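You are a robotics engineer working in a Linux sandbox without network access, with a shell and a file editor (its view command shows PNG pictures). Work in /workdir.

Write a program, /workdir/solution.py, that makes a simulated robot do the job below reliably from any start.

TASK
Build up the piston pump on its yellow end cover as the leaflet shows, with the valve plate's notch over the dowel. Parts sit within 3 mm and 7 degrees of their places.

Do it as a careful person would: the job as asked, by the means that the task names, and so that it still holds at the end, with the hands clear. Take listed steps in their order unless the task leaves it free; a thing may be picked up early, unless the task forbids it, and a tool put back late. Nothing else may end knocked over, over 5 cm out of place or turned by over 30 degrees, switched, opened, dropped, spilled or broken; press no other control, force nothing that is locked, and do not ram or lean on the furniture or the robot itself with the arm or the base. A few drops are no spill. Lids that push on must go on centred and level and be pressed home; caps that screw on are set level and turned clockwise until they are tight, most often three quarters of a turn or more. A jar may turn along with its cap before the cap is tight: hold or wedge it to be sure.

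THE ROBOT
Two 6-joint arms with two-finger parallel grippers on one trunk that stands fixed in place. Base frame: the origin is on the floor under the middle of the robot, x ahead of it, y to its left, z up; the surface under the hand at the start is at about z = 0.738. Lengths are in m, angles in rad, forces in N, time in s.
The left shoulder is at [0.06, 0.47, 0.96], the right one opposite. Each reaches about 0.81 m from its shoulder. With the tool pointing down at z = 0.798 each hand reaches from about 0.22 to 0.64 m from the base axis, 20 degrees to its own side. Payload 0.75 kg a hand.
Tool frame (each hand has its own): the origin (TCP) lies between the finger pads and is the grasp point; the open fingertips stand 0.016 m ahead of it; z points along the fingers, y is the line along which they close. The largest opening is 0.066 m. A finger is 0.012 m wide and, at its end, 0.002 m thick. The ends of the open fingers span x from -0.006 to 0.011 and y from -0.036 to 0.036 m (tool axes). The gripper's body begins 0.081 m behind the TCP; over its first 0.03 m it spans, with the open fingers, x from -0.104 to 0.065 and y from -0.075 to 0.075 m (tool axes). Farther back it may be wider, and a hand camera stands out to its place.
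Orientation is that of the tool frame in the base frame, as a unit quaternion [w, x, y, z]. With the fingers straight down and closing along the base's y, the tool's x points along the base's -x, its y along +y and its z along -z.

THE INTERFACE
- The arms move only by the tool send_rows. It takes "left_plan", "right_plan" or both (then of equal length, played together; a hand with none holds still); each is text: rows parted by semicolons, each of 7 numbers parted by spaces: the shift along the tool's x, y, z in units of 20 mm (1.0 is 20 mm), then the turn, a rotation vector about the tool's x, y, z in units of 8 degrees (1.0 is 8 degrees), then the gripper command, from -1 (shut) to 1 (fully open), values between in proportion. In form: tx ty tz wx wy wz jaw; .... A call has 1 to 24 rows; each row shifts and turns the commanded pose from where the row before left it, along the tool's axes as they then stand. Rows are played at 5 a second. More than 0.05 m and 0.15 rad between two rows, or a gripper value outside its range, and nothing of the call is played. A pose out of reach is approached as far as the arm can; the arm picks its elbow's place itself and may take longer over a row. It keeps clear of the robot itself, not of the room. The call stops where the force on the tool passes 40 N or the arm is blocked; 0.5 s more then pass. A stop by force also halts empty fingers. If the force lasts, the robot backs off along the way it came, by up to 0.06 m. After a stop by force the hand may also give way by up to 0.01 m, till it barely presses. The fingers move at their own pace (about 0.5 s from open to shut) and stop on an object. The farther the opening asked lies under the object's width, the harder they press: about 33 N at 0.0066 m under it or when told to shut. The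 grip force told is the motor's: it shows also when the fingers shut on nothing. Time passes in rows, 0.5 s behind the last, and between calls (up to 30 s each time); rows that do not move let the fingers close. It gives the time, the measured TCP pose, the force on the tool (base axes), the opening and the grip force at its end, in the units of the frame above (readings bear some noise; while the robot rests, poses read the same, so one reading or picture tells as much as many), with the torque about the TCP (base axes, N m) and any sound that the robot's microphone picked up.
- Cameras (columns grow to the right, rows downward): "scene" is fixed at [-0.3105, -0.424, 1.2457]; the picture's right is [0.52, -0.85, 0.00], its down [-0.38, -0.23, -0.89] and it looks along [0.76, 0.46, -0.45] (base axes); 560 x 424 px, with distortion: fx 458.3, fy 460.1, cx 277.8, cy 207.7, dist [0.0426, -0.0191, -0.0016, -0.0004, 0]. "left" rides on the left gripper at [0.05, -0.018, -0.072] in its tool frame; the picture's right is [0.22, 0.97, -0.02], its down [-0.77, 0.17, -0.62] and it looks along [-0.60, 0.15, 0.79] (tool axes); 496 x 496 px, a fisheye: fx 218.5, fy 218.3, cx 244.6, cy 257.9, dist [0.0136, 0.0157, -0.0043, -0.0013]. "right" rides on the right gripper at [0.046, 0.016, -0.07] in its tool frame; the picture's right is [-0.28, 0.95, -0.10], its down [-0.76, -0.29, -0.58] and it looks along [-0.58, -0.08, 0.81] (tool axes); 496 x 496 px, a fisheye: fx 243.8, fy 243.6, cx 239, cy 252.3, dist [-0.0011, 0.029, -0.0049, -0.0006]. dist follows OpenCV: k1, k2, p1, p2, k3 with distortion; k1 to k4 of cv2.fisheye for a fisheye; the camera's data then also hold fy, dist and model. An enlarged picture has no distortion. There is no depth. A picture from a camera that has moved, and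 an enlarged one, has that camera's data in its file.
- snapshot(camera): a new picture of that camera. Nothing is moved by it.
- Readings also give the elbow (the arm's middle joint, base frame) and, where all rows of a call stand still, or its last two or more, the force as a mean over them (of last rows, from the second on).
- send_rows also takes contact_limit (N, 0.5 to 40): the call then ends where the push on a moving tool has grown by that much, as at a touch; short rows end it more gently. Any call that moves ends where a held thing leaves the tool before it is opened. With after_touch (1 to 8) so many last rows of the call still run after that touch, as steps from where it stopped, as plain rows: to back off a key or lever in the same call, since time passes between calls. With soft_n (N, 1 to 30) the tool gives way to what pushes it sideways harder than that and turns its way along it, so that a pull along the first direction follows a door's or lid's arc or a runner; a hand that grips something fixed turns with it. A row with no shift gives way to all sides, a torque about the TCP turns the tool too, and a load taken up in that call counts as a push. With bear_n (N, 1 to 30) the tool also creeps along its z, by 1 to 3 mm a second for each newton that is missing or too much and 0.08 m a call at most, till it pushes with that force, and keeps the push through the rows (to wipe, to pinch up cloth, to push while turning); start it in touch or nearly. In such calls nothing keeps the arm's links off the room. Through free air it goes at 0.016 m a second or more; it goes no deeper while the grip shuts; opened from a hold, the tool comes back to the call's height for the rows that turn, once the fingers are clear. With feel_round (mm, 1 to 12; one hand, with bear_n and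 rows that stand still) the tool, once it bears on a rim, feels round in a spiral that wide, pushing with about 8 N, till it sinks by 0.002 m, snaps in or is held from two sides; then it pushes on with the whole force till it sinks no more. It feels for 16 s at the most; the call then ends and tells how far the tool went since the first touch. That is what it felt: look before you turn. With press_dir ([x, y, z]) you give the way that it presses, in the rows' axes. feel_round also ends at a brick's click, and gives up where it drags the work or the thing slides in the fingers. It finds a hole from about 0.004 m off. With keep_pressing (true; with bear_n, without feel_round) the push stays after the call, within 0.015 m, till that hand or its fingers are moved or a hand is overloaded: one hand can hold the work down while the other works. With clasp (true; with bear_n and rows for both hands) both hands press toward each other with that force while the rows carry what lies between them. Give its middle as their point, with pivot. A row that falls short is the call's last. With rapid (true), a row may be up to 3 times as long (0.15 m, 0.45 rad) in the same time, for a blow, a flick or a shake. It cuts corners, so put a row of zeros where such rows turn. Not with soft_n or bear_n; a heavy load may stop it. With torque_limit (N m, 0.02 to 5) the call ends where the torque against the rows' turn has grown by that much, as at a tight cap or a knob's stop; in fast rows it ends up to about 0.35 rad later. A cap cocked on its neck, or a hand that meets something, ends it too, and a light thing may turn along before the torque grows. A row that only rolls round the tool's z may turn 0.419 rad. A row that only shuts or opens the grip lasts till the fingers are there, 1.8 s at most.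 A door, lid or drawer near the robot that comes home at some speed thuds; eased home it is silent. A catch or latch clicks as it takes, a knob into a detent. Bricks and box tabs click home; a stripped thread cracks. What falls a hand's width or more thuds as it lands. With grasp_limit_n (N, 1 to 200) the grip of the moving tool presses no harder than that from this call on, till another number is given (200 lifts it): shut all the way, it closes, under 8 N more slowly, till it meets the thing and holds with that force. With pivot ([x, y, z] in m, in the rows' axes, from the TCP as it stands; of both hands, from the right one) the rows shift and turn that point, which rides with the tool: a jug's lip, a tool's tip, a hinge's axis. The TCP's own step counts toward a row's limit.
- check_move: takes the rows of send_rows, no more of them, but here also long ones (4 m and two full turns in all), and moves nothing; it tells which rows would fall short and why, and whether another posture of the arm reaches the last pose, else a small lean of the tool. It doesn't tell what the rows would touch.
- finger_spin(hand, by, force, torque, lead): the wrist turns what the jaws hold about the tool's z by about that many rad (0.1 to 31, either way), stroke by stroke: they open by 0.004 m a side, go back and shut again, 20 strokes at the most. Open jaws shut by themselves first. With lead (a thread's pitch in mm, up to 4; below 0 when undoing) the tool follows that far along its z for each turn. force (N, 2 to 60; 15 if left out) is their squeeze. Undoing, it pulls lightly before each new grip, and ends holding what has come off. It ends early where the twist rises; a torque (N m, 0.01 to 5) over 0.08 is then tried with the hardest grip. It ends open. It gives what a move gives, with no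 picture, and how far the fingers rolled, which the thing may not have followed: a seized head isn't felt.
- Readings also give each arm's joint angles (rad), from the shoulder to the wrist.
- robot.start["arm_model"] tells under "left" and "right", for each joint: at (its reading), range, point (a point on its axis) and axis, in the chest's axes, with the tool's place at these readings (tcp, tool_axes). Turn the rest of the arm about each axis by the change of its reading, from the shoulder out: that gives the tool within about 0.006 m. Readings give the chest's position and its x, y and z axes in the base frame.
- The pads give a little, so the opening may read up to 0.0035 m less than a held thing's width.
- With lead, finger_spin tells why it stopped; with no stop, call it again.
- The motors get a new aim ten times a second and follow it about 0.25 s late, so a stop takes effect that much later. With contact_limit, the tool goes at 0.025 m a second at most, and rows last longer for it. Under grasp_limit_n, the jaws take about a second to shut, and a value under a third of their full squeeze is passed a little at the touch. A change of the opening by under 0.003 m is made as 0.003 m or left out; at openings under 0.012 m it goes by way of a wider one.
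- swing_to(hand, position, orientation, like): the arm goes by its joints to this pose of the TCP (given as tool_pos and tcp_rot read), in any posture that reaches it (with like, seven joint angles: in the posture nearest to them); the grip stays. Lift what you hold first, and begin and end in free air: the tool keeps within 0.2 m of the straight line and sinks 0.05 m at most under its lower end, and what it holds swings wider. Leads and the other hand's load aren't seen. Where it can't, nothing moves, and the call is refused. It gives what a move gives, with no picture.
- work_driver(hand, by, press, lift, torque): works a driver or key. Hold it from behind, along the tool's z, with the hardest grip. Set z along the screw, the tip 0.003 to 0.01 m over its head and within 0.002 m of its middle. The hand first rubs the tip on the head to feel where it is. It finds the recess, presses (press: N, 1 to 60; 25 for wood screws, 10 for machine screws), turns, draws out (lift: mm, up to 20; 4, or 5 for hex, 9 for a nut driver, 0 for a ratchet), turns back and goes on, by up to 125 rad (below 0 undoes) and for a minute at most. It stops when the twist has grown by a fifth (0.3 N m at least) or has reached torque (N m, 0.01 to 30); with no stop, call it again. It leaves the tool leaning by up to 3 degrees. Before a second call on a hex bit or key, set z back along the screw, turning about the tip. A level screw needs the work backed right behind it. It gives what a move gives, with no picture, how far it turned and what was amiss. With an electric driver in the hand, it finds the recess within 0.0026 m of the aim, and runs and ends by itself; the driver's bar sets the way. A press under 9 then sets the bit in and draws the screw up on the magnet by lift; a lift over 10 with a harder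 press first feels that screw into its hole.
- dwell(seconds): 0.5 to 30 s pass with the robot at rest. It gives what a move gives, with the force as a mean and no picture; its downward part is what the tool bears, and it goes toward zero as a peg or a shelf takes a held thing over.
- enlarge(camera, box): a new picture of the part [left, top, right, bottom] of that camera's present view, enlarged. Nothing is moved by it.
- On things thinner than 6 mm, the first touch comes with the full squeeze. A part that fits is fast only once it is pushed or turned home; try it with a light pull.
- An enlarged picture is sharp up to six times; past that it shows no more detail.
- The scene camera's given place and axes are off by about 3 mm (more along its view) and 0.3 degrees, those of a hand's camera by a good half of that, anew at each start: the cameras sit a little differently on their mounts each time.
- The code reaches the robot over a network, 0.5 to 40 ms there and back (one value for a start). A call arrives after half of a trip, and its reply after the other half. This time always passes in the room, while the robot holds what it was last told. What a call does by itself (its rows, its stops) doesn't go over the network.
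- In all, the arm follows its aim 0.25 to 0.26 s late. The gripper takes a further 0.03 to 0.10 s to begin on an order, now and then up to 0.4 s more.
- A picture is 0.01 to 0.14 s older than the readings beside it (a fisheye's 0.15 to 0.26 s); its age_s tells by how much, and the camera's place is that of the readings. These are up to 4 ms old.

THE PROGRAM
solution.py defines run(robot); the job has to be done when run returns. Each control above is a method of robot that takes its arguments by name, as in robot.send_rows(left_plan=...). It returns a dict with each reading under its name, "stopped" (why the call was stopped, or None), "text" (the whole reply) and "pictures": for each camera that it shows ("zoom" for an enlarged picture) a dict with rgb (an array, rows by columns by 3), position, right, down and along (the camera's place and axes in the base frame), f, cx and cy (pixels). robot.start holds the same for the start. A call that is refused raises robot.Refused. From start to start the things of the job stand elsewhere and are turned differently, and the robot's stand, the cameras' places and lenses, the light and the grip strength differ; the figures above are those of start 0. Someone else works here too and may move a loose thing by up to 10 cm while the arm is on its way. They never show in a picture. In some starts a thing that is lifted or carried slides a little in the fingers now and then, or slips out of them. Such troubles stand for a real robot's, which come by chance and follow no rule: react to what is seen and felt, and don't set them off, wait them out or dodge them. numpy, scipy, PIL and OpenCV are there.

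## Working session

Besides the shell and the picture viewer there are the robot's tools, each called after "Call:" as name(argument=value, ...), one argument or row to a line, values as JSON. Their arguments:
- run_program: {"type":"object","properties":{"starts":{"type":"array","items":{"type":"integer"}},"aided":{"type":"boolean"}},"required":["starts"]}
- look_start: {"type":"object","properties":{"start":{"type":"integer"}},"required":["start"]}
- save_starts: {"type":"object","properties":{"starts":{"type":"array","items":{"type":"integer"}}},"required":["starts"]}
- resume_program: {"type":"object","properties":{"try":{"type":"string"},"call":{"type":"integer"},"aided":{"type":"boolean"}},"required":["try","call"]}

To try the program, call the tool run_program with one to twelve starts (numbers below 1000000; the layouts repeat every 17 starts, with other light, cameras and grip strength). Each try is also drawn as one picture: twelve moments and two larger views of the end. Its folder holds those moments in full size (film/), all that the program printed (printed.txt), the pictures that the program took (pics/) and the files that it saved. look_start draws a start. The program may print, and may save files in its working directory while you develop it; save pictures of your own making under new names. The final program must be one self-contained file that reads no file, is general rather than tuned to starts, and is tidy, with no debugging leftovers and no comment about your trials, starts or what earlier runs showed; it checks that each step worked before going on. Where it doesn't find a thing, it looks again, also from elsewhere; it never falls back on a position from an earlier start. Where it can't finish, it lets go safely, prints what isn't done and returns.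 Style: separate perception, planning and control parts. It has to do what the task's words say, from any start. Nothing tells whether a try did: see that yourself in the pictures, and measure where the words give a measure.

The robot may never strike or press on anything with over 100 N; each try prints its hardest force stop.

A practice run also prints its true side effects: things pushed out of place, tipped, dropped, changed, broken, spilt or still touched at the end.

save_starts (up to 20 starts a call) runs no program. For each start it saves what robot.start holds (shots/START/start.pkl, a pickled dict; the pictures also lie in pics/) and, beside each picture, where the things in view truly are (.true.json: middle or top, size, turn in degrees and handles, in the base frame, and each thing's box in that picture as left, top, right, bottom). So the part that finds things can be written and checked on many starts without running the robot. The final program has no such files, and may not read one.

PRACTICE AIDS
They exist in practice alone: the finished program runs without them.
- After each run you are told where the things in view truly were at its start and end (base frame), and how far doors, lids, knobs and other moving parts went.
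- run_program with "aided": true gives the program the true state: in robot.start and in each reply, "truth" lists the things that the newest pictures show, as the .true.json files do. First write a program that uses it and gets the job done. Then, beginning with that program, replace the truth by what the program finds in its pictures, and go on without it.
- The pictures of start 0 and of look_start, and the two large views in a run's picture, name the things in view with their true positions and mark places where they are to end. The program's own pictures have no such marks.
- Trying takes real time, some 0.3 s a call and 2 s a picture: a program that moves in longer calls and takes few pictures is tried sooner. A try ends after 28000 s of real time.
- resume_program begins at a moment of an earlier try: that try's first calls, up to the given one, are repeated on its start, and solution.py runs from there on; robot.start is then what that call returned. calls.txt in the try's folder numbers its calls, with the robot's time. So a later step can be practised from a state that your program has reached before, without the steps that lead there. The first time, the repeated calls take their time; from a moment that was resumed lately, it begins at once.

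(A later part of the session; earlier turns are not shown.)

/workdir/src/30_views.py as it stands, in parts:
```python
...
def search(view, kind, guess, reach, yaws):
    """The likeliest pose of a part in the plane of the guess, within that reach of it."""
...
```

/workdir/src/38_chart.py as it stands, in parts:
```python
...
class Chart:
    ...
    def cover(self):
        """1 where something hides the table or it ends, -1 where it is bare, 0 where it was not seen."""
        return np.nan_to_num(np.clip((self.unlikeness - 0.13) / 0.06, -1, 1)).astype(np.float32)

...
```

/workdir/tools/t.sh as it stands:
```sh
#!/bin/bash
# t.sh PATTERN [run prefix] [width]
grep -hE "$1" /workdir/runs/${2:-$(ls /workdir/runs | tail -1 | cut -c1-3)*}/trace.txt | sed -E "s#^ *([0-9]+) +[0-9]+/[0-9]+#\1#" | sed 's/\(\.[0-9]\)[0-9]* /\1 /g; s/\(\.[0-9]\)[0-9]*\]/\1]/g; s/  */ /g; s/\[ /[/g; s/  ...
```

```bash
cd /workdir; cat src/60_control.py src/65_mover.py; cat /tmp/sw2.py; cat tools/swv.py; grep -n "HELD_PISTON" -B30 -A8 src/20_parts.py | sed -n 1,70p
```

```text
# ------------------------------------------------------------------------------------------------
# Control
# ------------------------------------------------------------------------------------------------

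class Failed(Exception):
    """A step did not work."""


class Hopeless(Failed):
    """Trying again would not help."""


def read_tool(reply, hand):
    w, *axis = np.array(reply[hand + "_tcp_rot"]) / norm(reply[hand + "_tcp_rot"])
    cross = skew(axis)
    return make_pose(np.eye(3) + 2 * w * cross + 2 * cross @ cross, reply[hand + "_tool_pos"])


class Slack:
    """Learns how far each joint's aim has to lead it.

    The lead is a slow drift, a sag under weight, friction against the way it goes, and an
    offset that comes anew whenever the robot is asked for another orientation.
    """

    FRICTION = np.array([4.5, 13, 7, 1.5, 1.5, 1.5]) * 1e-3
    OFFSET = np.array([2, 3, 4.5, 5, 5, 5]) * 1e-3
    NOISE = np.array([0.9, 2, 1.6, 1.5, 1.5, 1.5]) * 1e-3

    def __init__(self):
        self.terms = np.outer(self.FRICTION, [0, 0, 1, 0])
        self.covariance = np.array([np.diag([0.01, 0.004, 0.3 * f, 0])**2 for f in self.FRICTION])

    def lead(self, torques, ways):
        return self.terms[:, 0] + self.terms[:, 1] * torques + self.terms[:, 2] * ways + self.terms[:, 3]

    def doubt(self):
        self.covariance[:, 0, 0] += 0.008**2

    def renew_offset(self):
        self.terms[:, 3] = self.covariance[:, 3] = self.covariance[:, :, 3] = 0
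        self.covariance[:, 3, 3] = self.OFFSET**2

    def learn(self, leads, torques, ways, travel):
        for joint, (terms, covariance) in enumerate(zip(self.terms, self.covariance)):
            covariance[0, 0] += 0.004**2 * travel
            covariance[3, 3] += (0.5 * self.NOISE[joint])**2
            features = np.array([1, torques[joint], ways[joint], 1])
            surprise = leads[joint] - terms @ features
            if ways[joint]:
                gain = covariance @ features / (features @ covariance @ features + self.NOISE[joint]**2)
                terms += gain * surprise
                covariance -= np.outer(gain, features @ covariance)
                terms[2] = max(terms[2], 0.2 * self.FRICTION[joint])
            else:
                terms[3] += surprise - np.clip(surprise, -terms[2], terms[2])


class Arm:
    """Moves one arm to true poses, works its gripper and takes its pictures."""

    ROW_SHIFT, ROW_TURN = 0.04, 0.13
    LEAST_MOVE = 0.0007
    IDLE_COST = np.array([150, 400, 200])
    STIFFNESS = np.array([210, 210, 200, 65, 70, 20])
    PRESS_GAIN = 550
    PRECISION = spread_of(0.25 * MM, 1.0 * MM, 0.7 * DEG, 1.0 * DEG)

    def __init__(self, robot, hand, calibration):
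        self.robot, self.hand, self.calibration = robot, hand, calibration
        self.chain = CHAINS[hand]
        self.slack = Slack()
        self.jaw = 1.0
        self.held = None    # the thing in the fingers
        self.hold = None    # its pose in the tool frame
        self.lens = Lens(robot.start["pictures"][hand])
        self._read(robot.start)
        self.aim = self.joints

    @property
    def load(self):
        return self.held.kind.mass if self.held else 0.0

    @property
    def stance(self):
        return Stance(self.hand, self.joints, self.load)

    @property
    def tool(self):
        return self.calibration.tool(self.stance)

    @property
    def camera(self):
        return self.calibration.camera(self.stance)

    @property
    def foot(self):
        """The middle of the held part's lower end, in the tool frame."""
        return apply(self.hold, -self.held.kind.height * UP)

    @property
    def grips(self):
        """Whether the fingers stand as far apart as the held part is wide."""
        return -5.5 * MM < self.opening - 2 * self.held.kind.radius < 1.5 * MM

    def _read(self, reply):
        """Takes the joint angles that agree best with all of the rounded readings."""
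        joints = np.delete(np.array(reply[self.hand + "_joint angles"], float), 2)
        back = inverse(self.chain.forward(joints))
        weights = np.array([10, 10, 10, 1, 1, 1])
        rows = np.vstack([adjoint(back) @ self.chain.screws(joints) * weights[:, None], np.eye(6)])
        wanted = np.append(to_motion(back @ read_tool(reply, self.hand)) * weights, np.zeros(6))
        self.joints = joints + np.linalg.lstsq(rows, wanted, rcond=None)[0]
        self.opening = reply[self.hand + "_width"]
        self.upward_force = reply[self.hand + "_ft_force"][2]

    def _call(self, control, **arguments):
        try:
            return getattr(self.robot, control)(**arguments)
        except self.robot.Refused as refusal:
            raise Failed(str(refusal)) from refusal

    def _rows(self, start, end, jaw):
        motion = to_motion(inverse(self.chain.forward(start)) @ self.chain.forward(end))
        if norm(motion[:3]) > 0.049 or norm(motion[3:]) > 0.148:
            middle = (start + end) / 2
            return self._rows(start, middle, jaw) + self._rows(middle, end, jaw)
        return [" ".join(f"{v:.6f}" for v in (*motion[:3] / 0.02, *motion[3:] / (8 * DEG), jaw))]

    def _send(self, aims, jaws=None):
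        """Plays one row for each set of joint aims."""
        rows = []
        for aim, jaw in zip(aims, [self.jaw] * len(aims) if jaws is None else jaws):
            aim = np.clip(self.aim + wrap(aim - self.aim), Chain.LOWER, Chain.UPPER)
            rows += self._rows(self.aim, aim, jaw)
            self.aim, self.jaw = aim, jaw
        for first in range(0, len(rows), 24):
            reply = self._call("send_rows", **{self.hand + "_plan": "; ".join(rows[first:first + 24])})
            self._read(reply)
            if reply["stopped"] or "out of reach" in reply["text"]:
                self.aim = self.joints
                self.slack.doubt()
                raise Failed(reply["stopped"] or "the arm cannot go there")

    def _lead(self, joints, ways):
        return self.slack.lead(self.chain.weight_torques(joints, self.load), ways)

    def _push_torques(self, joints, force):
        return self.chain.weight_torques(joints, force / 9.81) - self.chain.weight_torques(joints, 0)

    def _drive(self, aims, ways, free=True):
        """Plays the aims and, in free air, learns from where the joints end."""
        before = self.joints
        self._send(aims)
        if free:
            self.slack.learn(self.aim - self.joints, self.chain.weight_torques(self.joints, self.load),
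                             ways * (abs(self.joints - before) > self.LEAST_MOVE), norm(self.joints - before))

    def _joints_for(self, tool):
        return self.calibration.joints(self.hand, tool, self.load)

    def follow(self, poses, speed=1.0):
        """Moves through the poses, starting and ending gently."""
        steps = [to_motion(inverse(a) @ b) for a, b in zip(poses, poses[1:])]
        rows = np.cumsum([0] + [max(norm(s[:3]) / self.ROW_SHIFT, norm(s[3:]) / self.ROW_TURN)
                                for s in steps]) / speed
        count = int(rows[-1]) + 3
        pace = np.minimum(np.minimum(np.arange(count), np.arange(count)[::-1]) + 1, 3)
        marks = np.append(0, np.cumsum(pace)) * rows[-1] / pace.sum()
        knots = np.unwrap([self._joints_for(tool) for tool in poses], axis=0)
        path = np.column_stack([np.interp(marks, rows, column) for column in knots.T])
        change = np.diff(path, axis=0)
        ways = np.sign(change) * (abs(change) > self.LEAST_MOVE)
        self.slack.renew_offset()
        self._drive([joints + self._lead(joints, way) for joints, way in zip(path[1:], ways)], ways[-1])

    def bear(self, poses, force):
        """Plays one row for each pose while the hand presses down with about that force."""
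        aims = []
        for joints in map(self._joints_for, poses):
            torques = self._push_torques(joints, force)
            aims.append(joints + torques / self.STIFFNESS + self._lead(joints, np.clip(torques, -1, 1)))
        self._send(aims)

    def _best_shift(self, goal, point):
        """The shift of the aim that brings the point (in the tool frame) nearest to the goal.

        While one of the first three joints is held by friction, the wrist alone answers a shift,
        and tips the tool. Returns the shift, the way each joint goes, and the motion left over.
        """
        tool = self.tool
        wrist = apply(tool, -Chain.HAND * UP)
        screws = adjoint(upright(-wrist)) @ self.chain.screws(self._joints_for(tool))
        axes, carry = screws[3:, :3], screws[:3, :3]
        sliding = np.vstack([carry, np.zeros((3, 3))]) / self.PRECISION[:, None]
        stuck = np.vstack([skew(apply(tool, point) - wrist) @ axes, -axes]) / self.PRECISION[:, None]
        wanted = np.append(-self.miss(goal, point), to_motion(goal @ inverse(tool))[3:]) / self.PRECISION
        low, high = ((self.joints + self._lead(self.joints, way) - self.aim)[:3] for way in (-1, 1))
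        options = []
        for ways in map(np.array, itertools.product((-1, 0, 1), repeat=3)):
            change = np.where(ways > 0, high, low) * abs(ways)
            effect = np.vstack([np.where(ways, sliding, stuck), np.diag(np.where(ways, 1, self.IDLE_COST))])
            change += np.linalg.lstsq(effect, np.append(wanted - stuck @ change, np.zeros(3)), rcond=None)[0]
            idle = np.clip(change, low, high)
            left = wanted - sliding @ (change - idle) - stuck @ idle
            doubt = 0.2 * (sliding - stuck) * idle**2 / (high - low)
            moves = np.append(change - idle, -np.linalg.solve(screws[3:, 3:], axes @ change))
            options.append((left @ left + (doubt**2).sum(), carry @ change, np.sign(moves), left * self.PRECISION))
        return min(options, key=lambda option: option[0])[1:]

    def step(self, goal, point, free=True, push=0.0):
        """One short move toward a pose, keeping up a downward push; the aim is turned only if need be."""
        if norm(self.miss(goal, point)[:2]) > 0.025:
            raise Failed("the arm does not follow")
        shift, ways, left = self._best_shift(goal, point)
        count = int(norm(self.miss(goal, point)) / (4 * MM if free else 2 * MM)) + 1
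        shares = np.append(np.arange(1, count + 1) / count, 1)
        if norm(left[3:]) < 1.3 * DEG and abs(left[2]) < 2.5 * MM:
            aims = [self.chain.solve(shifted(self.chain.forward(self.aim), share * shift)) for share in shares]
        else:
            change = wrap(self._joints_for(goal) - self.joints)
            ways = np.sign(change)
            self.slack.renew_offset()
            lead = self._lead(self.joints, ways) + self._push_torques(self.joints, push) / self.STIFFNESS
            aims = [self.joints + share * change + lead for share in shares]
        self._drive(aims, ways, free)

    def placing(self, pose, heading, symmetry):
        """The tool pose that gives the held part a pose, with a heading near the given one."""
        turn = wrap(heading - heading_of(inverse(with_yaw(pose, 0)) @ pose @ inverse(self.hold)))
        if symmetry:
            turn -= wrap(turn, TURN / symmetry)
        return pose @ upright((0, 0, 0), turn) @ inverse(self.hold)

    def miss(self, goal, point):
        return apply(self.tool, point) - apply(goal, point)

    def approach(self, goal, point, tolerance):
        """Comes down onto a pose in free air, and again from higher while the point ends too far aside."""
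        for rise in np.array([0, 14, 14, 14, 14, 14]) * MM:
            if rise:
                self.step(shifted(goal, rise * UP), point)
            for height in np.array([36, 24, 14, 9, 5.5, 3, 1, 0]) * MM:
                if self.miss(goal, point)[2] > height + 0.7 * MM:
                    self.step(shifted(goal, height * UP), point)
                *aside, above = self.miss(goal, point)
                if above < 1.7 * MM and norm(aside) < tolerance:
                    return
                if above > height + 0.011:
                    raise Failed("something is in the way")
            tolerance *= 1.1

    def lower(self, goal, point, stride, force=6.0):
        """Goes down until the point is at the goal or something bears that force; returns the height left."""
        stalls, unloaded = 0, self.upward_force
        while (left := self.miss(goal, point)[2]) > 0.8 * MM:
            push = self.upward_force - unloaded
            if stalls > 5 or push > force + (0 if stalls > 1 else 8):
                break
            drop = min(stride, 0.6 * left + 1.2 * MM, left + 0.3 * MM) + min(stalls, 2) * 1.5 * MM
            self.step(shifted(goal, (left - drop) * UP), point, False, max(push - 1, 0))
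            stalls = stalls + 1 if left - self.miss(goal, point)[2] < 0.6 * MM else 0
        return left

    def press(self, goal, point, limit):
        """Pushes straight down, harder while the point lags, up to a force; returns the height left."""
        force, trim = 0.0, np.zeros(2)
        while (left := self.miss(goal, point)[2]) > 0 and force < limit:
            height = max(left - 5 * MM, -2.5 * MM)
            self.bear([shifted(goal, [*trim, height])], force)
            *aside, above = self.miss(goal, point)
            force = max(force + self.PRESS_GAIN * (above - height), 0)
            trim = 0.8 * trim - 0.7 * (aside - np.clip(aside, -0.8 * MM, 0.8 * MM))
        self.bear([self.tool] * 2, 0.0)
        return left

    def lift(self, height, point, gentle=0.0):
        """Goes straight up, in short corrected steps over the first, gentle part of the way."""
        start = self.tool
        for rise in np.linspace(0, gentle, int(gentle / 0.011) + 2)[1:] if gentle else []:
            self.step(shifted(start, rise * UP), point, free=False)
        if height > gentle + 2 * MM:
            self.follow(straight(self.tool, shifted(start, height * UP)), 0.4)

    def settle(self):
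        """Waits until the arm has stopped creeping."""
        for _ in range(4):
            before = self.tool
            self._send([self.aim])
            if norm(self.tool[:3, 3] - before[:3, 3]) < 0.35 * MM:
                return

    def set_opening(self, opening, rows=1):
        """Opens or closes the fingers over that many rows and waits for them."""
        jaw = float(np.clip(2 * opening / FULL_OPENING - 1, -1, 1))
        if abs(jaw - self.jaw) > 0.01:
            now = np.clip(2 * self.opening / FULL_OPENING - 1, -1, 1)
            jaws = [*np.linspace(now, jaw, rows + 1)[1:], jaw]
            self._send([self.aim] * len(jaws), jaws)

    def _view(self, picture, plane):
        tool = camera_pose(picture) @ inverse(self.calibration.nominal_mounts[self.hand])
        stance = Stance(self.hand, self.chain.solve(tool), self.load)
        return View(picture, stance, self.calibration.mount(self.hand), self.opening,
                    inverse(self.calibration.camera(stance)) @ plane)

    def snapshot(self):
        picture = self._call("snapshot", camera=self.hand)["pictures"][self.hand]
        return self._view(picture, upright(self.calibration.table * UP))

    def zoom(self, pose, radius, depth):
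        """An enlarged view of a disc and that depth under it; None if it is out of the picture."""
        local = inverse(self.camera) @ pose
        if local[2, 3] < np.cos(Lens.FIELD) * norm(local[:3, 3]):
            return None
        box = self.lens.box_round(apply(local, cylinder_points(radius, depth)))
        picture = self._call("enlarge", camera=self.hand, box=box)["pictures"]["zoom"]
        return self._view(picture, pose @ upright(-depth * UP))


class Mover:
    """Takes one arm at a time to places over the bench, while the other waits at its own side."""

    def __init__(self, robot, bench, planner):
        self.bench, self.planner = bench, planner
        self.arms = {hand: Arm(robot, hand, bench.calibration) for hand in SIDE}
        self.parked = set()

    def _go(self, arm, goal, speed=1.0):
        points = hand_points(arm.opening)
        if arm.held:
            kind = arm.held.kind
            points = np.vstack([points, apply(arm.hold, cylinder_points(kind.radius, kind.height, 3))])
        for leg in self.planner.route(arm.hand, arm.tool, goal, points, self.bench.solids(arm.held)):
            arm.follow(leg, speed)

    def _viewpoint(self, arm, place, height, spin, lean):
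        eye = np.array([*place[:2], self.bench.calibration.table + height])
        tool = self.planner.viewpoint(arm.hand, eye, self.bench.solids(), -spin * SIDE[arm.hand], lean)
        if tool is None:
            raise Failed("there is no place to look from")
        return tool

    def park(self, arm):
        if arm.hand not in self.parked:
            self._go(arm, self._viewpoint(arm, [0.40, -0.42 * SIDE[arm.hand]], 0.33, 0.35, 30 * DEG))
            self.parked.add(arm.hand)

    def travel(self, arm, goal, speed=1.0):
        self.park(self.arms[OTHER[arm.hand]])
        self.parked.discard(arm.hand)
        self._go(arm, goal, speed)

    def look_from(self, arm, place, height, spin=0.35, lean=25 * DEG):
        """Brings the empty hand's camera over a place, that high over the table."""
        self.travel(arm, self._viewpoint(arm, place, height, spin, lean))
        arm.set_opening(FULL_OPENING)
        arm.settle()

    def nearest_arm(self, place):
        return self.arms["left" if place[1] > 0 else "right"]
import sys;sys.path.insert(0,'/workdir/tools')
from swv import *
ims=[];last=None
for r,e,V,cam in cases('049*'):
    g=inverse(cam)@swung(e,0);t0=time.time();f=locate_swung(V,g);m=to_motion(inverse(g)@f.pose)
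    if r!=last: print('\n',r,'%.1fs'%(time.time()-t0),end=' ');last=r
    print('q%.2f %.1f/%.1f |'%(f.quality,m[4]/DEG,m[5]/DEG),end=' ');ims.append(draw(V,HELD_PISTON,f.pose,'%s %.1f %.1f'%(r,m[4]/DEG,m[5]/DEG)))
mont([ims[i] for i in(0,6,8,13,17,18,29,31)],'/workdir/v/a.png',4,400)
from fits import *
def cases(pat):
    for r in sorted(glob.glob('/workdir/runs/'+pat)):
        d=load(r.split('/')[-1])
        for e in d['log']:
            if e['t']=='swing':
                v=[x for x in d['log'] if x['t']=='view' and x['pic']['call']==e['call'] and x['hand']=='left']
                if v: yield r[-3:],e,view(d,v[0]),v[0]['cam']
def swung(e,a):
    h=e['hold'];return e['tool']@make_pose(rot_y(np.arctan2(-h[2,2],h[0,2])+a),h[:3,3])@upright((-.0275,0,0))
def draw(V,K,P,txt):
    im=V.rgb.copy();c=V.clear;im[(cv2.dilate(c,None)-c)>0]=(0,255,255)
    for u in V.lens.project(apply(P,K.edges_from(inverse(P)[:3,3])[:,:3])): cv2.circle(im,(int(u[0]*16),int(u[1]*16)),22,(255,0,255),-1,cv2.LINE_AA,4)
    cv2.putText(im,txt,(4,26),0,.9,(255,255,0),2);return im
if __name__=='__main__':
    ims=[draw(V,PROFILES[PISTON],inverse(cam)@swung(e,0),'%s %d'%(r,e['call'])) for r,e,V,cam in cases('049*')]
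    mont([ims[i] for i in(0,6,8,13,15,16,17,18,24,29,31,42)],'/workdir/v/a.png',4,400)
120-GUIDE = Kind("ball guide", 12 * MM, 16 * MM, [arc(7.86), arc(8.87), arc(11.82, z=-8, wall=8)],
121-             hole=8 * MM, mass=0.02, tint=1, grip_depth=13.5 * MM, seated=80 * MM)
122-RETAINER = Kind("retainer plate", 29 * MM, 5 * MM,
123-                [arc(28.5, bevel=0.4), arc(10.3, bevel=-0.45), bore_edges(6.25)],
124-                ON_PEDESTAL, hole=10 * MM, mass=0.05, symmetry=7, grip_depth=9.5 * MM, seated=77 * MM)
125-PISTON = Kind("piston", 7.5 * MM, 55 * MM,
126-              [arc(7.05, bevel=0.4), arc(5.2, polarity=-1), arc(4.37, polarity=1)],
127-              IN_RACK, mass=0.04, tint=1, grip_depth=7 * MM, seated=82 * MM)
128-THRUST = Kind("thrust plate", 29 * MM, 10 * MM, [arc(28.45, bevel=0.45), arc(9.5, bevel=-1.5)],
129-              ON_PEDESTAL, hole=8 * MM, mass=0.18, grip_depth=11.5 * MM, seated=92 * MM)
130-
131-
132-def rotor(count):
133-    """The retainer with that many pistons home in it; its frame lies level with their heads."""
134-    holes = [arc(6.25, -5, bore / MM, bevel=-0.38) for bore in BORES[count:]]
135-    heads = [arc(radius, 0, bore / MM, polarity=polarity)
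136-             for bore in BORES[:count] for radius, polarity in ((5.2, -1), (4.37, 1))]
137-    return Kind("retainer plate", 29 * MM, 10 * MM, [np.vstack([arc(28.5, -5, bevel=0.4), *holes, *heads])])
138-
139-
140-ROTORS = [rotor(count) for count in range(8)]
141-PROFILES = {
142-    PISTON: Profile("piston", 27.5 * MM, 6.5 * MM,
143-                    [np.vstack([flanks(5.5, -25, 15), girdle(5.5, -25.5), girdle(3.5, -27.5)]),
144-                     np.vstack([flanks(5.5, 15.5, 22), flanks(7.5, 22.7, 27),
145-                                girdle(5.5, 15.3), girdle(7.5, 22.5), girdle(7.2, 27.4)])],
146-                    symmetry=1, grip_depth=10 * MM, bands=(15.3, 27.5), slope=2.3 * DEG),
147-    SHAFT: Profile("drive shaft", 65 * MM, 7.5 * MM,
148-                   [flanks(7.5, -62, 62), np.vstack([girdle(7.5, -63), girdle(7.5, 63)])],
149-                   symmetry=2, grip_depth=68 * MM, bands=(-32, 6, 51, 64), splined=True)}
150:HELD_PISTON = replace(PROFILES[PISTON], curves=[
151-    *PROFILES[PISTON].curves, np.vstack([girdle(5.2, 27.5, TURN, -1), girdle(4.37, 27.5, TURN, 1)])])
152-ORDER = [VALVE, SHAFT, BARREL, SPRING, GUIDE, RETAINER, *[PISTON] * 7, THRUST]
153-MOST_DISTINCT_FIRST = [VALVE, RETAINER, BARREL, THRUST, PISTON, SPRING, GUIDE, SHAFT]
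154-
155-BOARD_SIZE = (0.19, 0.27, 0.009)
156-RACK_SIZE = (0.096, 0.176, 0.03)
157-LEAFLET_STAND, LEAFLET_HEIGHT, LEAFLET_SLOPE = (0.193, 0.42), 0.297, 63 * DEG
```

```bash
cd /workdir; tools/t.sh "PICK|TROUBLE|REPLY|RECOVER|SITS|ENTER F|SETDOWN|END" 049_start151 120
```

```text
135 PICK valve plate [347.3 33.1 767.0] right lean 27 head 84 -> 56 cost 1.1 real 125 cpu 12
185 SITS valve plate [0.0 -0.0 0.1] -0.5
185 PICK drive shaft [568.3 -399.1 874.4] right lean 27 head -7 -> 26 cost 0.0 real 183 cpu 14
238 SITS drive shaft [0.1 -0.0 -0.3] 0.0
238 PICK cylinder barrel [564.8 53.6 784.6] left lean 44 head -18 -> -37 cost 4.5 real 241 cpu 15
308 SITS cylinder barrel [-0.2 -0.1 -0.2] -0.4
308 PICK spring [321.7 315.3 752.6] left lean 39 head -66 -> -67 cost 3.0 real 332 cpu 16
359 SITS spring [0.2 0.4 -0.4] 0.0
359 PICK ball guide [541.5 282.5 756.9] left lean 39 head -56 -> -67 cost 2.5 real 394 cpu 18
412 SITS ball guide [-0.5 -0.2 -0.5] 0.0
412 PICK retainer plate [331.2 119.7 764.9] right lean 33 head 82 -> 76 cost 0.5 real 452 cpu 19
469 SITS retainer plate [0.3 -0.4 1.3] -0.5
477 PICK piston [625.9 -252.7 795.4] right lean 27 head 36 -> 55 cost 0.0 real 552 cpu 25
571 SITS piston [0.1 -0.3 -1.0] -0.0
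579 PICK piston [405.5 -120.6 795.6] right lean 27 head 90 -> 85 cost 0.1 real 964 cpu 29
669 SITS piston [-0.1 0.7 5.3] 0.0
699 SITS piston [0.7 0.4 -1.1] -0.0
711 PICK piston [413.5 -364.5 795.4] right lean 27 head 62 -> 85 cost 0.1 real 1494 cpu 33
772 ENTER False
789 REPLY stopped in row 1 (left hand): the held thing left the tool; the commanded pose is now the measured one []
789 TROUBLE stopped in row 1 (left hand): the held thing left the tool; the commanded pose is now the measured one
789 RECOVER
792 SETDOWN right piston [370. -180. 795.1]
826 PICK piston [376.5 -281. 795.4] right lean 33 head 86 -> 94 cost 0.2 real 1904 cpu 39
852 REPLY stopped in row 2 (left hand): the held thing left the tool; the commanded pose is now the measured one []
852 TROUBLE stopped in row 2 (left hand): the held thing left the tool; the commanded pose is now the measured one
852 RECOVER
856 SETDOWN right piston [330. -100. 795.1]
877 REPLY stopped in row 2 (left hand): the force on the tool passed its limit at 40 N (the readings are from after the 
877 TROUBLE stopped in row 2 (left hand): the force on the tool passed its limit at 40 N (the readings are from after th
877 RECOVER
894 PICK piston [330.7 -98.8 794.8] right lean 27 head 99 -> 85 cost 0.2 real 2150 cpu 44
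985 SITS piston [0.2 0.1 -1.3] -0.0
998 PICK piston [369.7 -178.3 795.5] right lean 33 head 98 -> 94 cost 0.2 real 2535 cpu 48
1031 REPLY stopped in row 1 (left hand): the held thing left the tool; the commanded pose is now the measured one []
1031 TROUBLE stopped in row 1 (left hand): the held thing left the tool; the commanded pose is now the measured one
1031 RECOVER
1034 SETDOWN right piston [370. -180. 795.1]
1069 PICK piston [369.5 -177.7 795.4] right lean 33 head 98 -> 94 cost 0.2 real 2795 cpu 52
1160 SITS piston [0.5 0.0 -1.1] -0.0
1173 PICK piston [558.6 -194.4 795.4] right lean 33 head 84 -> 94 cost 0.2 real 3214 cpu 55
1269 SITS piston [-0.0 -0.1 -1.0] -0.0
1281 PICK piston [526.8 -188.9 795.3] right lean 33 head 86 -> 94 cost 0.2 real 3703 cpu 57
1370 SITS piston [-0.4 -0.2 -1.3] -0.0
1382 PICK piston [661.6 -197.3 795.4] right lean 33 head 39 -> 54 cost 0.4 real 4045 cpu 59
1471 SITS piston [-0.1 -0.5 -1.4] 0.0
1480 PICK thrust plate [313.5 204.8 768.5] left lean 44 head -81 -> -67 cost 1.8 real 4320 cpu 61
1549 SITS thrust plate [0.5 -0.7 0.0] -0.0
1551 END real 4516 cpu 62
```

```bash
cd /workdir; ls runs/049_start151 | head -40; awk '$1>=735 && $1<=895' runs/049_start151/trace.txt | grep -E "bear l|open|STEADY|ROTOR l|TROUB|follow" | cut -c1-150 | head -120
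```

```text
calls.txt
ck_1031.pkl
ck_1059.pkl
ck_1160.pkl
ck_1269.pkl
ck_135.pkl
ck_1370.pkl
ck_1471.pkl
ck_185.pkl
ck_238.pkl
ck_308.pkl
ck_359.pkl
ck_412.pkl
ck_469.pkl
ck_571.pkl
ck_699.pkl
ck_789.pkl
ck_818.pkl
ck_852.pkl
ck_877.pkl
ck_888.pkl
ck_985.pkl
film
film.png
log.pkl
pics
printed.txt
solution.py
trace.txt
 736  821/1522     follow [ 519.97 -171.    884.64] [ 0.57 -0.25  0.61]
 737  823/1524     follow [ 497.84 -139.27  960.96] [ 0.78 -1.1  -0.53]
 738  824/1530     open 50.0 -> 57.0
 739  825/1535     bear l 8.0 841.3410582787455 [-0.36 -0.7  -2.21] 12.0
 739  825/1535 STEADY -92 68 [-4.9   5.3  12.   -0.06 -0.02  0.08]
 744  828/1547     follow [ 497.38 -115.98  956.87] [ 0.84 -0.77  0.29]
 776  863/1692     follow [ 496.55 -112.8   956.61] [-0.13 -0.12 -0.39]
 777  864/1695     bear l 0.0 840.593147588482 [ 0.14 -1.06 -2.95] -0.3
 778  865/1698     open 66.0 -> 65.9
 779  866/1699     follow [ 496.41 -112.92  970.25] [ 0.1   0.   -2.03]
 780  867/1700     follow [ 518.01 -170.2   970.25] [-0.47  0.76 -0.06]
 781  869/1702     follow [ 518.01 -170.2   865.25] [-0.   -0.03  1.55]
 785  871/1705     follow [ 518.12 -170.21  881.81] [ 0.39  0.5  -0.66]
 786  873/1707     follow [ 497.71 -143.15  960.47] [-0.42  0.71 -1.31]
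 787  875/1713     open 50.0 -> 56.7
 788  876/1718     bear l 8.0 836.9379813259645 [-0.89 -0.64 -4.39] 7.6
 788  876/1718 STEADY -92 68 [ 0.1  -0.1   7.6   0.02  0.14  0.  ]
 789  877/1723 TROUBLE stopped in row 1 (left hand): the held thing left the tool; the commanded pose is now the measured one
 793  883/1754     follow [ 369.82 -187.96  882.17] [-3.75 -2.78  1.5 ]
 794  884/1759     follow [ 369.82 -187.96  837.17] [-1.47 -0.25 -1.8 ]
 797  886/1770     follow [ 369.81 -187.97  827.07] [ 0.9   0.68 -0.04]
 805  898/1816     open 28.0 -> 27.8
 806  899/1821     follow [ 370.73 -187.88  821.51] [1.23 0.31 2.05]
 807  900/1826     follow [ 371.96 -187.57  838.56] [0.5  0.16 1.46]
 809  908/1866     follow [ 398.7  -406.87  986.43] [-1.48 -0.29 -2.99]
 810  910/1873     bear l 0.0 841.5571576052388 [-3.93 -3.14  0.23] -8.1
 811  911/1877     open 66.0 -> 65.9
 812  912/1880     follow [503.6  -88.19 897.08] [ 1.89 -2.89 27.73]
 814  921/1886     follow [400.   402.86 986.44] [-6.68 -0.17 -7.64]
 815  924/1888     follow [487.92 -80.85 927.09] [-1.69 -3.38 -1.62]
 816  925/1889     open 66.0 -> 65.6
 819  929/1892     follow [ 398.69 -406.88  986.41] [ 1.67  1.02 -1.38]
 821  937/1898     follow [504.37 -79.28 905.22] [-11.08  -8.61  15.66]
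 822  938/1898     follow [504.37 -79.28 875.22] [-2.87 -2.92  1.58]
 822  938/1898     open 66.0 -> 65.9
 824  939/1900   ROTOR left True [ 1.1  -1.79 77.05] 63.2
 825  940/1900     follow [503.88 -79.62 845.22] [-1.26 -2.38  1.4 ]
 828  953/1911     follow [ 375.94 -289.85  826.01] [-0.18  2.55 -0.44]
 829  954/1912     open 28.0 -> 27.8
 832  956/1913     follow [ 375.9  -289.19  820.92] [-0.78  0.69 -0.65]
 832  956/1913     open 28.0 -> 27.8
 840  964/1919     open 12.0 -> 14.0
 841  965/1921     open 0.0 -> 13.8
 844  970/1926     follow [ 375.77 -290.22  884.11] [-0.02 -0.37  1.63]
 845  972/1928     follow [ 518.23 -172.4   884.11] [ 0.6  -2.41  1.  ]
 846  973/1929     follow [ 518.23 -172.4   870.78] [ 0.6  -0.22  1.07]
 850  976/1933     follow [ 507.31 -148.    959.59] [ 0.75 -1.59 -0.23]
 851  978/1940     open 50.0 -> 56.7
 852  979/1950 TROUBLE stopped in row 2 (left hand): the held thing left the tool; the commanded pose is now the measured one
 857  988/1990     follow [ 331.7  -109.14  881.28] [-1.66 -4.01 -9.58]
 858  989/1996     follow [ 331.7  -109.14  836.28] [-1.79 -0.93 -5.4 ]
 861  991/2006     follow [ 331.73 -109.18  826.38] [-0.06 -1.31 -2.15]
 868 1000/2046     open 28.0 -> 27.8
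 869 1002/2051     follow [ 333.15 -107.96  820.87] [ 0.05 -0.43 -0.46]
 870 1003/2056     follow [ 333.2  -108.39  835.4 ] [-0.36 -0.33  0.37]
 872 1011/2091     follow [ 398.67 -406.88  986.37] [-0.9  -1.1  -1.51]
 873 1012/2094     bear l 0.0 834.5315791700307 [-3.5   3.17 -9.85] 2.8
 874 1013/2099     open 66.0 -> 64.8
 875 1015/2107     follow [497.42 -79.1  874.41] [ -4.48   6.99 -26.81]
 876 1017/2115     follow [492.94 -72.1  907.6 ] [ -3.2    6.18 -49.48]
 877 1018/2119 TROUBLE stopped in row 2 (left hand): the force on the tool passed its limit at 40 N (the readings are from after the stop); the comman
 878 1019/2124     follow [489.99 -58.05 912.19] [ 1.83 -4.44 29.1 ]
 880 1028/2129     follow [400.   402.86 986.41] [-5.81 -3.39 -3.9 ]
 881 1031/2131     follow [487.51 -80.94 927.04] [-3.18  0.13 -8.41]
 882 1032/2131     open 66.0 -> 65.6
 885 1035/2135     follow [ 398.67 -406.88  986.37] [-0.16 -0.13  0.38]
 886 1039/2137     follow [449.75 -51.89 926.7 ] [4.79 1.18 6.22]
 886 1039/2137     open 66.0 -> 65.9
 890 1050/2145     follow [503.89 -79.62 920.22] [5.49 1.72 1.9 ]
 891 1051/2146     follow [503.89 -79.62 875.22] [3.55 0.88 5.64]
 891 1051/2146     open 66.0 -> 65.9
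 893 1052/2147   ROTOR left True [-0.85 -0.96 76.93] 66.6
 894 1053/2148     follow [501.9  -78.55 845.22] [ 0.04 -1.1   0.26]
```

```bash
cd /workdir; cat > /tmp/st.py <<'E'
import re,glob,numpy as np
for r in sorted(glob.glob('/workdir/runs/04[69]*')):
    out=[];top=None;z0=None
    for l in open(r+'/trace.txt'):
        m=re.search(r'rec end cover \[(.*?)\]',l) or re.search(r'rec .*cover.* \[(.*?)\]',l)
        if m: top=float(m.group(1).split()[2])+77
        m=re.search(r'bear l (\S+) (\S+) \[(.*?)\] (\S+)',l)
        if m and top:
            f,z=float(m.group(1)),float(m.group(2));dz=float(m.group(3).split()[2])
            if f==8: z0=(z-dz-top,dz,float(m.group(4)))
            elif f==0 and z0: out.append((*z0,dz));z0=None
        m=re.search(r'STEADY (\S+) (\S+)',l)
        if m: hl=m.groups()
    if out:
        o=np.array(out);print(r[-12:],hl,len(o),'start %.1f±%.1f'%(o[:,0].mean(),o[:,0].std()),'dz %.1f min %.1f'%(o[:,1].mean(),o[:,1].min()),'F %.1f±%.1f'%(o[:,2].mean(),o[:,2].std()),'relaxed %.1f min %.1f'%(o[:,3].mean(),o[:,3].min()),'lowest %.1f'%(o[:,0]+o[:,3]).min())
E
python3 /tmp/st.py; awk '$1>=1020 && $1<=1032' runs/049_start151/trace.txt | cut -c1-150; sed -n '788,790p;851,853p;1030,1032p' runs/049_start151/calls.txt | cut -c1-300; cat runs/049_start151/printed.txt
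```

```text
046_start121 ('-96', '68') 7 start -5.8±1.9 dz -0.3 min -0.6 F 12.7±1.3 relaxed -0.5 min -0.8 lowest -10.0
046_start122 ('-104', '68') 12 start -5.1±1.7 dz -1.6 min -3.1 F 11.0±0.5 relaxed -3.1 min -7.4 lowest -15.4
046_start123 ('-99', '68') 8 start -4.9±1.0 dz -0.9 min -2.5 F 12.2±1.6 relaxed -1.2 min -4.0 lowest -8.4
046_start124 ('-104', '68') 9 start -6.2±1.1 dz -0.3 min -0.7 F 12.0±1.4 relaxed -0.6 min -0.9 lowest -8.8
046_start125 ('-104', '68') 8 start -5.4±1.7 dz -0.6 min -0.9 F 10.9±1.6 relaxed -0.4 min -0.9 lowest -9.4
046_start128 ('-90', '68') 7 start -5.7±1.0 dz -0.1 min -0.3 F 11.3±1.6 relaxed -0.5 min -0.8 lowest -8.2
046_start129 ('-97', '68') 8 start -5.4±1.2 dz -0.1 min -0.2 F 11.5±1.3 relaxed -0.3 min -0.6 lowest -7.3
046_start130 ('-101', '68') 8 start -3.7±1.1 dz -0.5 min -0.8 F 12.2±1.7 relaxed -0.2 min -0.7 lowest -6.3
046_start131 ('-98', '68') 11 start -5.8±0.8 dz -0.3 min -1.1 F 11.1±1.0 relaxed -0.2 min -0.9 lowest -7.1
046_start132 ('-105', '68') 9 start -5.6±0.7 dz -0.4 min -1.0 F 11.5±1.6 relaxed -0.7 min -1.3 lowest -7.3
046_start133 ('-101', '68') 9 start -6.1±1.8 dz -0.3 min -0.5 F 12.2±1.2 relaxed -0.5 min -0.7 lowest -10.4
049_start136 ('-99', '68') 7 start -5.0±1.1 dz -0.2 min -0.4 F 11.8±1.2 relaxed -0.2 min -0.5 lowest -6.2
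049_start137 ('-100', '68') 8 start -7.2±1.6 dz -0.5 min -0.6 F 12.2±1.9 relaxed -0.3 min -0.5 lowest -9.5
049_start143 ('-91', '68') 8 start -3.2±4.8 dz -0.9 min -2.2 F 12.1±1.7 relaxed -0.7 min -1.9 lowest -9.8
049_start144 ('-85', '68') 8 start -4.9±1.1 dz -0.6 min -1.1 F 11.7±0.8 relaxed -0.3 min -0.6 lowest -6.7
049_start151 ('-92', '68') 11 start -5.0±1.9 dz -1.8 min -5.6 F 10.2±1.5 relaxed -2.9 min -8.4 lowest -14.1
049_start152 ('-87', '68') 8 start -7.5±1.5 dz -0.7 min -1.3 F 13.2±1.3 relaxed -0.9 min -1.8 lowest -11.3
1020 1188/2556   fit r piston q1.00 [-0.25 -0.26  0.38] [0.01 0.01 0.  ]
1020 1188/2556   HELD piston True [0.01 0.   0.  ] [-0.06 -0.16 -0.49] tilt 0.3 M 0.08
1021 1188/2556 SWING True [0.   1.08 0.  ]
1022 1189/2558     follow [ 517.19 -170.75  883.84] [-0.93 -0.1  -0.77]
1023 1191/2559     follow [ 507.26 -145.55  958.92] [-2.07 -0.48 -1.15]
1024 1193/2566     open 50.0 -> 57.0
1025 1194/2572     bear l 8.0 842.2654401746681 [-0.29  0.25 -2.12] 10.9
1025 1194/2572 STEADY -92 68 [ 0.1  -1.7  10.9  -0.13 -0.02 -0.14]
1027 1194/2577   fit r piston q0.95 [0.   0.   0.01] [ 0.01  0.   -0.  ]
1027 1194/2577   HELD piston True [0.01 0.01 0.  ] [ 0.01  0.   -0.  ] tilt 0.2 M 0.07
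1028 1194/2578   fit r end cover q0.90 [0.14 0.14 0.09] [-0.06  0.01  0.01]
1028 1194/2578   rec end cover [502.77 -88.8  772.49] -66.6 dz 0.0
1029 1194/2580   fit r retainer plate q0.86 [0.11 0.86 0.33] [-0.38  0.64 -0.56]
1029 1194/2580   ROTOR right True [-0.92 -0.24 76.99] 14.0
1030 1196/2592     follow [ 498.71 -115.98  954.99] [-0.11 -0.56  0.16]
1031 1197/2598 REPLY stopped in row 1 (left hand): the held thing left the tool; the commanded pose is now the measured one []
1031 1197/2598 TROUBLE stopped in row 1 (left hand): the held thing left the tool; the commanded pose is now the measured one
1031 1197/2598 RECOVER
1031 1197/2598 CHECKPOINT rk piston
788 875.8 s send_rows
789 876.8 s send_rows
790 877.5 s send_rows
851 977.7 s send_rows
852 979.4 s send_rows
853 980.2 s send_rows
1030 1195.7 s send_rows
1031 1196.9 s send_rows
1032 1197.6 s send_rows
Trying again: stopped in row 1 (left hand): the held thing left the tool; the commanded pose is now the measured one
Trying again: stopped in row 2 (left hand): the held thing left the tool; the commanded pose is now the measured one
Trying again: stopped in row 2 (left hand): the force on the tool passed its limit at 40 N (the readings are from after the stop); the commanded pose is now the measured one
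Trying again: stopped in row 1 (left hand): the held thing left the tool; the commanded pose is now the measured one
The pump is built up.
```

View /workdir/runs/049_start151/film.png

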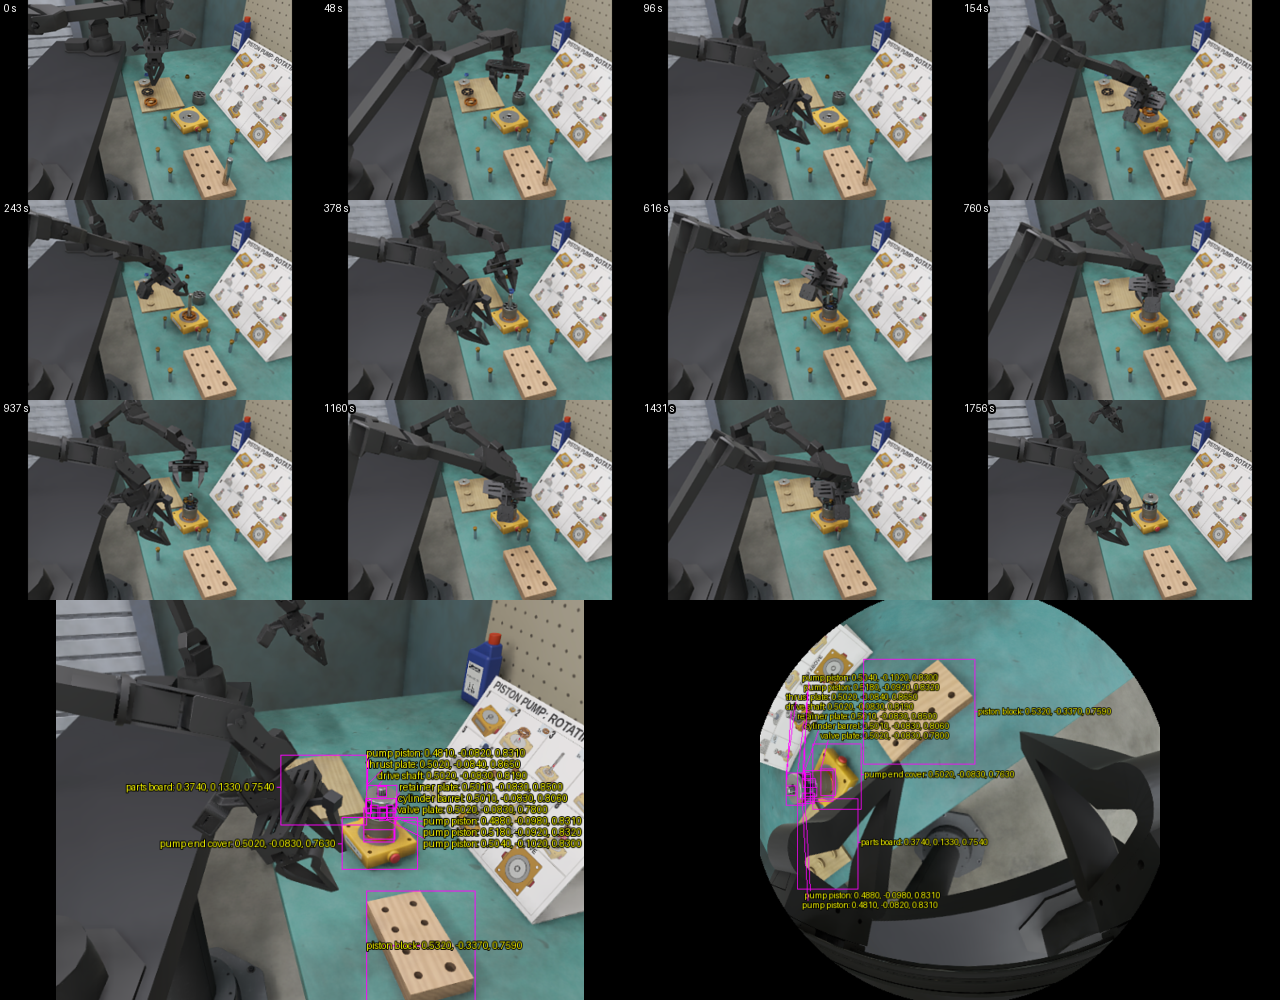

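```bash
cd /workdir; tools/t.sh "PICK|TROUBLE|REPLY|RECOVER|SETDOWN" 049_start152 330 | head -14; echo; tools/t.sh "PICK|TROUBLE|REPLY|RECOVER|SETDOWN|SITS" 049_start143 120 | head -30; echo;  tools/t.sh "PICK ret|TROUBLE|HELD ret" 049_start13[67] 120
```

```text
120 PICK piston [620.2 -35.7 787.1] right lean 44 head 53 -> 78 cost 0.8 real 116 cpu 11
137 SETDOWN right piston [390. -160. 786.6]
153 PICK valve plate [421.7 177.4 758.4] left lean 39 head -177 -> -62 cost 3.1 real 154 cpu 12
205 PICK drive shaft [612.9 -346.8 865.7] right lean 33 head -2 -> 27 cost 0.1 real 216 cpu 14
259 PICK cylinder barrel [514.6 301.5 785.1] left lean 44 head 43 -> -32 cost 3.2 real 278 cpu 14
314 PICK spring [682.6 201.1 744.4] left lean 39 head -8 -> -32 cost 3.0 real 357 cpu 16
363 PICK ball guide [420.9 1.3 748.3] right lean 33 head 18 -> 27 cost 1.4 real 408 cpu 17
421 PICK retainer plate [438.2 91.0 756.4] right lean 39 head 75 -> 76 cost 0.9 real 482 cpu 18
445 TROUBLE the retainer plate sits tight on its spigot
446 REPLY ["right hand out of reach, approached as far as the arm can: row 1 (row 1: the arm can't take that pose from this posture; short by 0.0 m and 0.0 rad)"]
446 TROUBLE the arm cannot go there
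446 RECOVER
452 PICK retainer plate [436.4 92.6 755.5] right lean 39 head 74 -> 76 cost 1.2 real 555 cpu 20
464 TROUBLE something is in the way

129 PICK valve plate [440.1 86.5 758.2] left lean 27 head -122 -> 81 cost 1.7 real 125 cpu 15
147 SETDOWN left valve plate [330. 100. 739.5]
148 REPLY stopped in row 4 (left hand): the held thing left the tool; the commanded pose is now the measured one []
148 TROUBLE stopped in row 4 (left hand): the held thing left the tool; the commanded pose is now the measured one
148 RECOVER
161 PICK valve plate [425.9 73.9 756.8] right lean 20 head -18 -> 126 cost 7.0 real 168 cpu 21
217 SITS valve plate [-0.4 -0.1 -0.1] 0.5
217 PICK drive shaft [515.1 -384.0 865.6] right lean 27 head -14 -> 16 cost 0.0 real 244 cpu 29
273 SITS drive shaft [0.4 -0.1 -0.4] -0.0
273 PICK cylinder barrel [575.2 103.5 784.9] left lean 49 head -62 -> -76 cost 4.3 real 304 cpu 29
329 SITS cylinder barrel [0.2 0.1 -0.3] 0.2
329 PICK spring [336.5 -59.3 744.3] right lean 27 head 91 -> 66 cost 1.6 real 381 cpu 31
384 SITS spring [-1.1 -0.5 -1.3] -0.0
384 PICK ball guide [316.0 177.5 748.4] right lean 39 head 53 -> 16 cost 1.8 real 444 cpu 32
452 SITS ball guide None 
464 SITS ball guide None 
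475 SITS ball guide None 
475 TROUBLE the ball guide is not to be seen on the pump
475 RECOVER
490 SITS ball guide None 
499 SITS ball guide [3.1 2.9 30.6] -0.0
510 SITS ball guide None 
510 PICK ball guide [513.1 -79.9 874.5] right lean 27 head 66 -> 65 cost 1.1 real 580 cpu 36
540 TROUBLE the ball guide cannot be made out in the fingers
540 RECOVER
544 SETDOWN right ball guide [370. -180. 747.3]
561 PICK ball guide [368.8 -181.3 746.7] right lean 33 head -2 -> -4 cost 2.0 real 644 cpu 38
610 SITS ball guide [0.0 -0.3 -1.0] -0.0
610 PICK retainer plate [428.7 174. 755.6] left lean 44 head -4 -> -36 cost 1.5 real 694 cpu 39
669 SITS retainer plate [-0.9 0.9 0.3] 0.8

398 PICK retainer plate [379.2 105.0 765.7] right lean 33 head 71 -> 80 cost 1.0 real 457 cpu 19
419 HELD retainer plate True [-4.4 -0.0 -1.9] [1.9 0.0 -3.0] tilt 0.9 M 0.76
421 HELD retainer plate True [-0.1 0.1 -0.1] [-0.1 -0.0 0.1] tilt 1.6 M 0.58
423 HELD retainer plate True [-0.0 -0.8 -0.0] [-0. -0.0 0.2] tilt 2.3 M 0.59
425 HELD retainer plate True [-0.1 1.0 0.0] [-0.1 -0.0 0.0] tilt 3.0 M 0.72
425 TROUBLE the retainer plate sits tight on its spigot
431 PICK retainer plate [379.2 105.5 765.4] right lean 33 head 71 -> 80 cost 1.1 real 539 cpu 22
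451 HELD retainer plate True [2.5 3.2 1.7] [0.3 0.2 -1.4] tilt 11.5 M 0.15
458 HELD retainer plate True [0.2 0.1 0.0] [-0.0 -0.0 0.0] tilt 0.6 M 0.09
464 HELD retainer plate True [0.2 0.4 0.2] [-0.1 -0.0 -0.0] tilt 0.7 M 0.07
417 PICK retainer plate [355.6 79.5 765.0] right lean 33 head 88 -> 69 cost 0.6 real 461 cpu 20
440 HELD retainer plate True [-4.4 -0.2 -2.8] [1.8 -0.1 -1.5] tilt 0.8 M 0.89
442 HELD retainer plate True [-0.5 0.0 -0.1] [-0.0 -0.0 0.1] tilt 1.1 M 0.54
444 HELD retainer plate True [0. 0.1 0.0] [-0.0 0. 0.0] tilt 1.7 M 0.65
446 HELD retainer plate True [-0.6 0.2 -0.2] [-0.1 -0.0 0.4] tilt 2.4 M 0.79
446 TROUBLE the retainer plate sits tight on its spigot
453 PICK retainer plate [356.1 79.2 764.1] right lean 33 head 38 -> 19 cost 0.9 real 541 cpu 22
474 HELD retainer plate True [7.1 -4.3 3.9] [0.6 0.3 -0.5] tilt 4.4 M 0.17
476 HELD retainer plate True [-0.0 -0.4 0.0] [0.1 0.0 -0.0] tilt 4.6 M 0.15
478 HELD retainer plate True [0.0 0.0 -0.0] [0.0 0. -0.0] tilt 4.5 M 0.18
480 HELD retainer plate True [0.0 0.2 0.0] [-0.0 0. -0.0] tilt 4.4 M 0.18
480 TROUBLE the retainer plate sits tight on its spigot
486 PICK retainer plate [357.4 77.0 765.0] right lean 33 head 87 -> 69 cost 0.6 real 588 cpu 24
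504 HELD retainer plate True [4.8 5.2 3.7] [0.4 0.1 -0.1] tilt 13.9 M 0.20
511 HELD retainer plate True [0.6 0.3 0.2] [-0.1 -0.0 0.1] tilt 1.1 M 0.06
518 HELD retainer plate True [-1.0 -2.0 -0.6] [-0.1 -0.1 0.4] tilt 2.4 M 0.11
```

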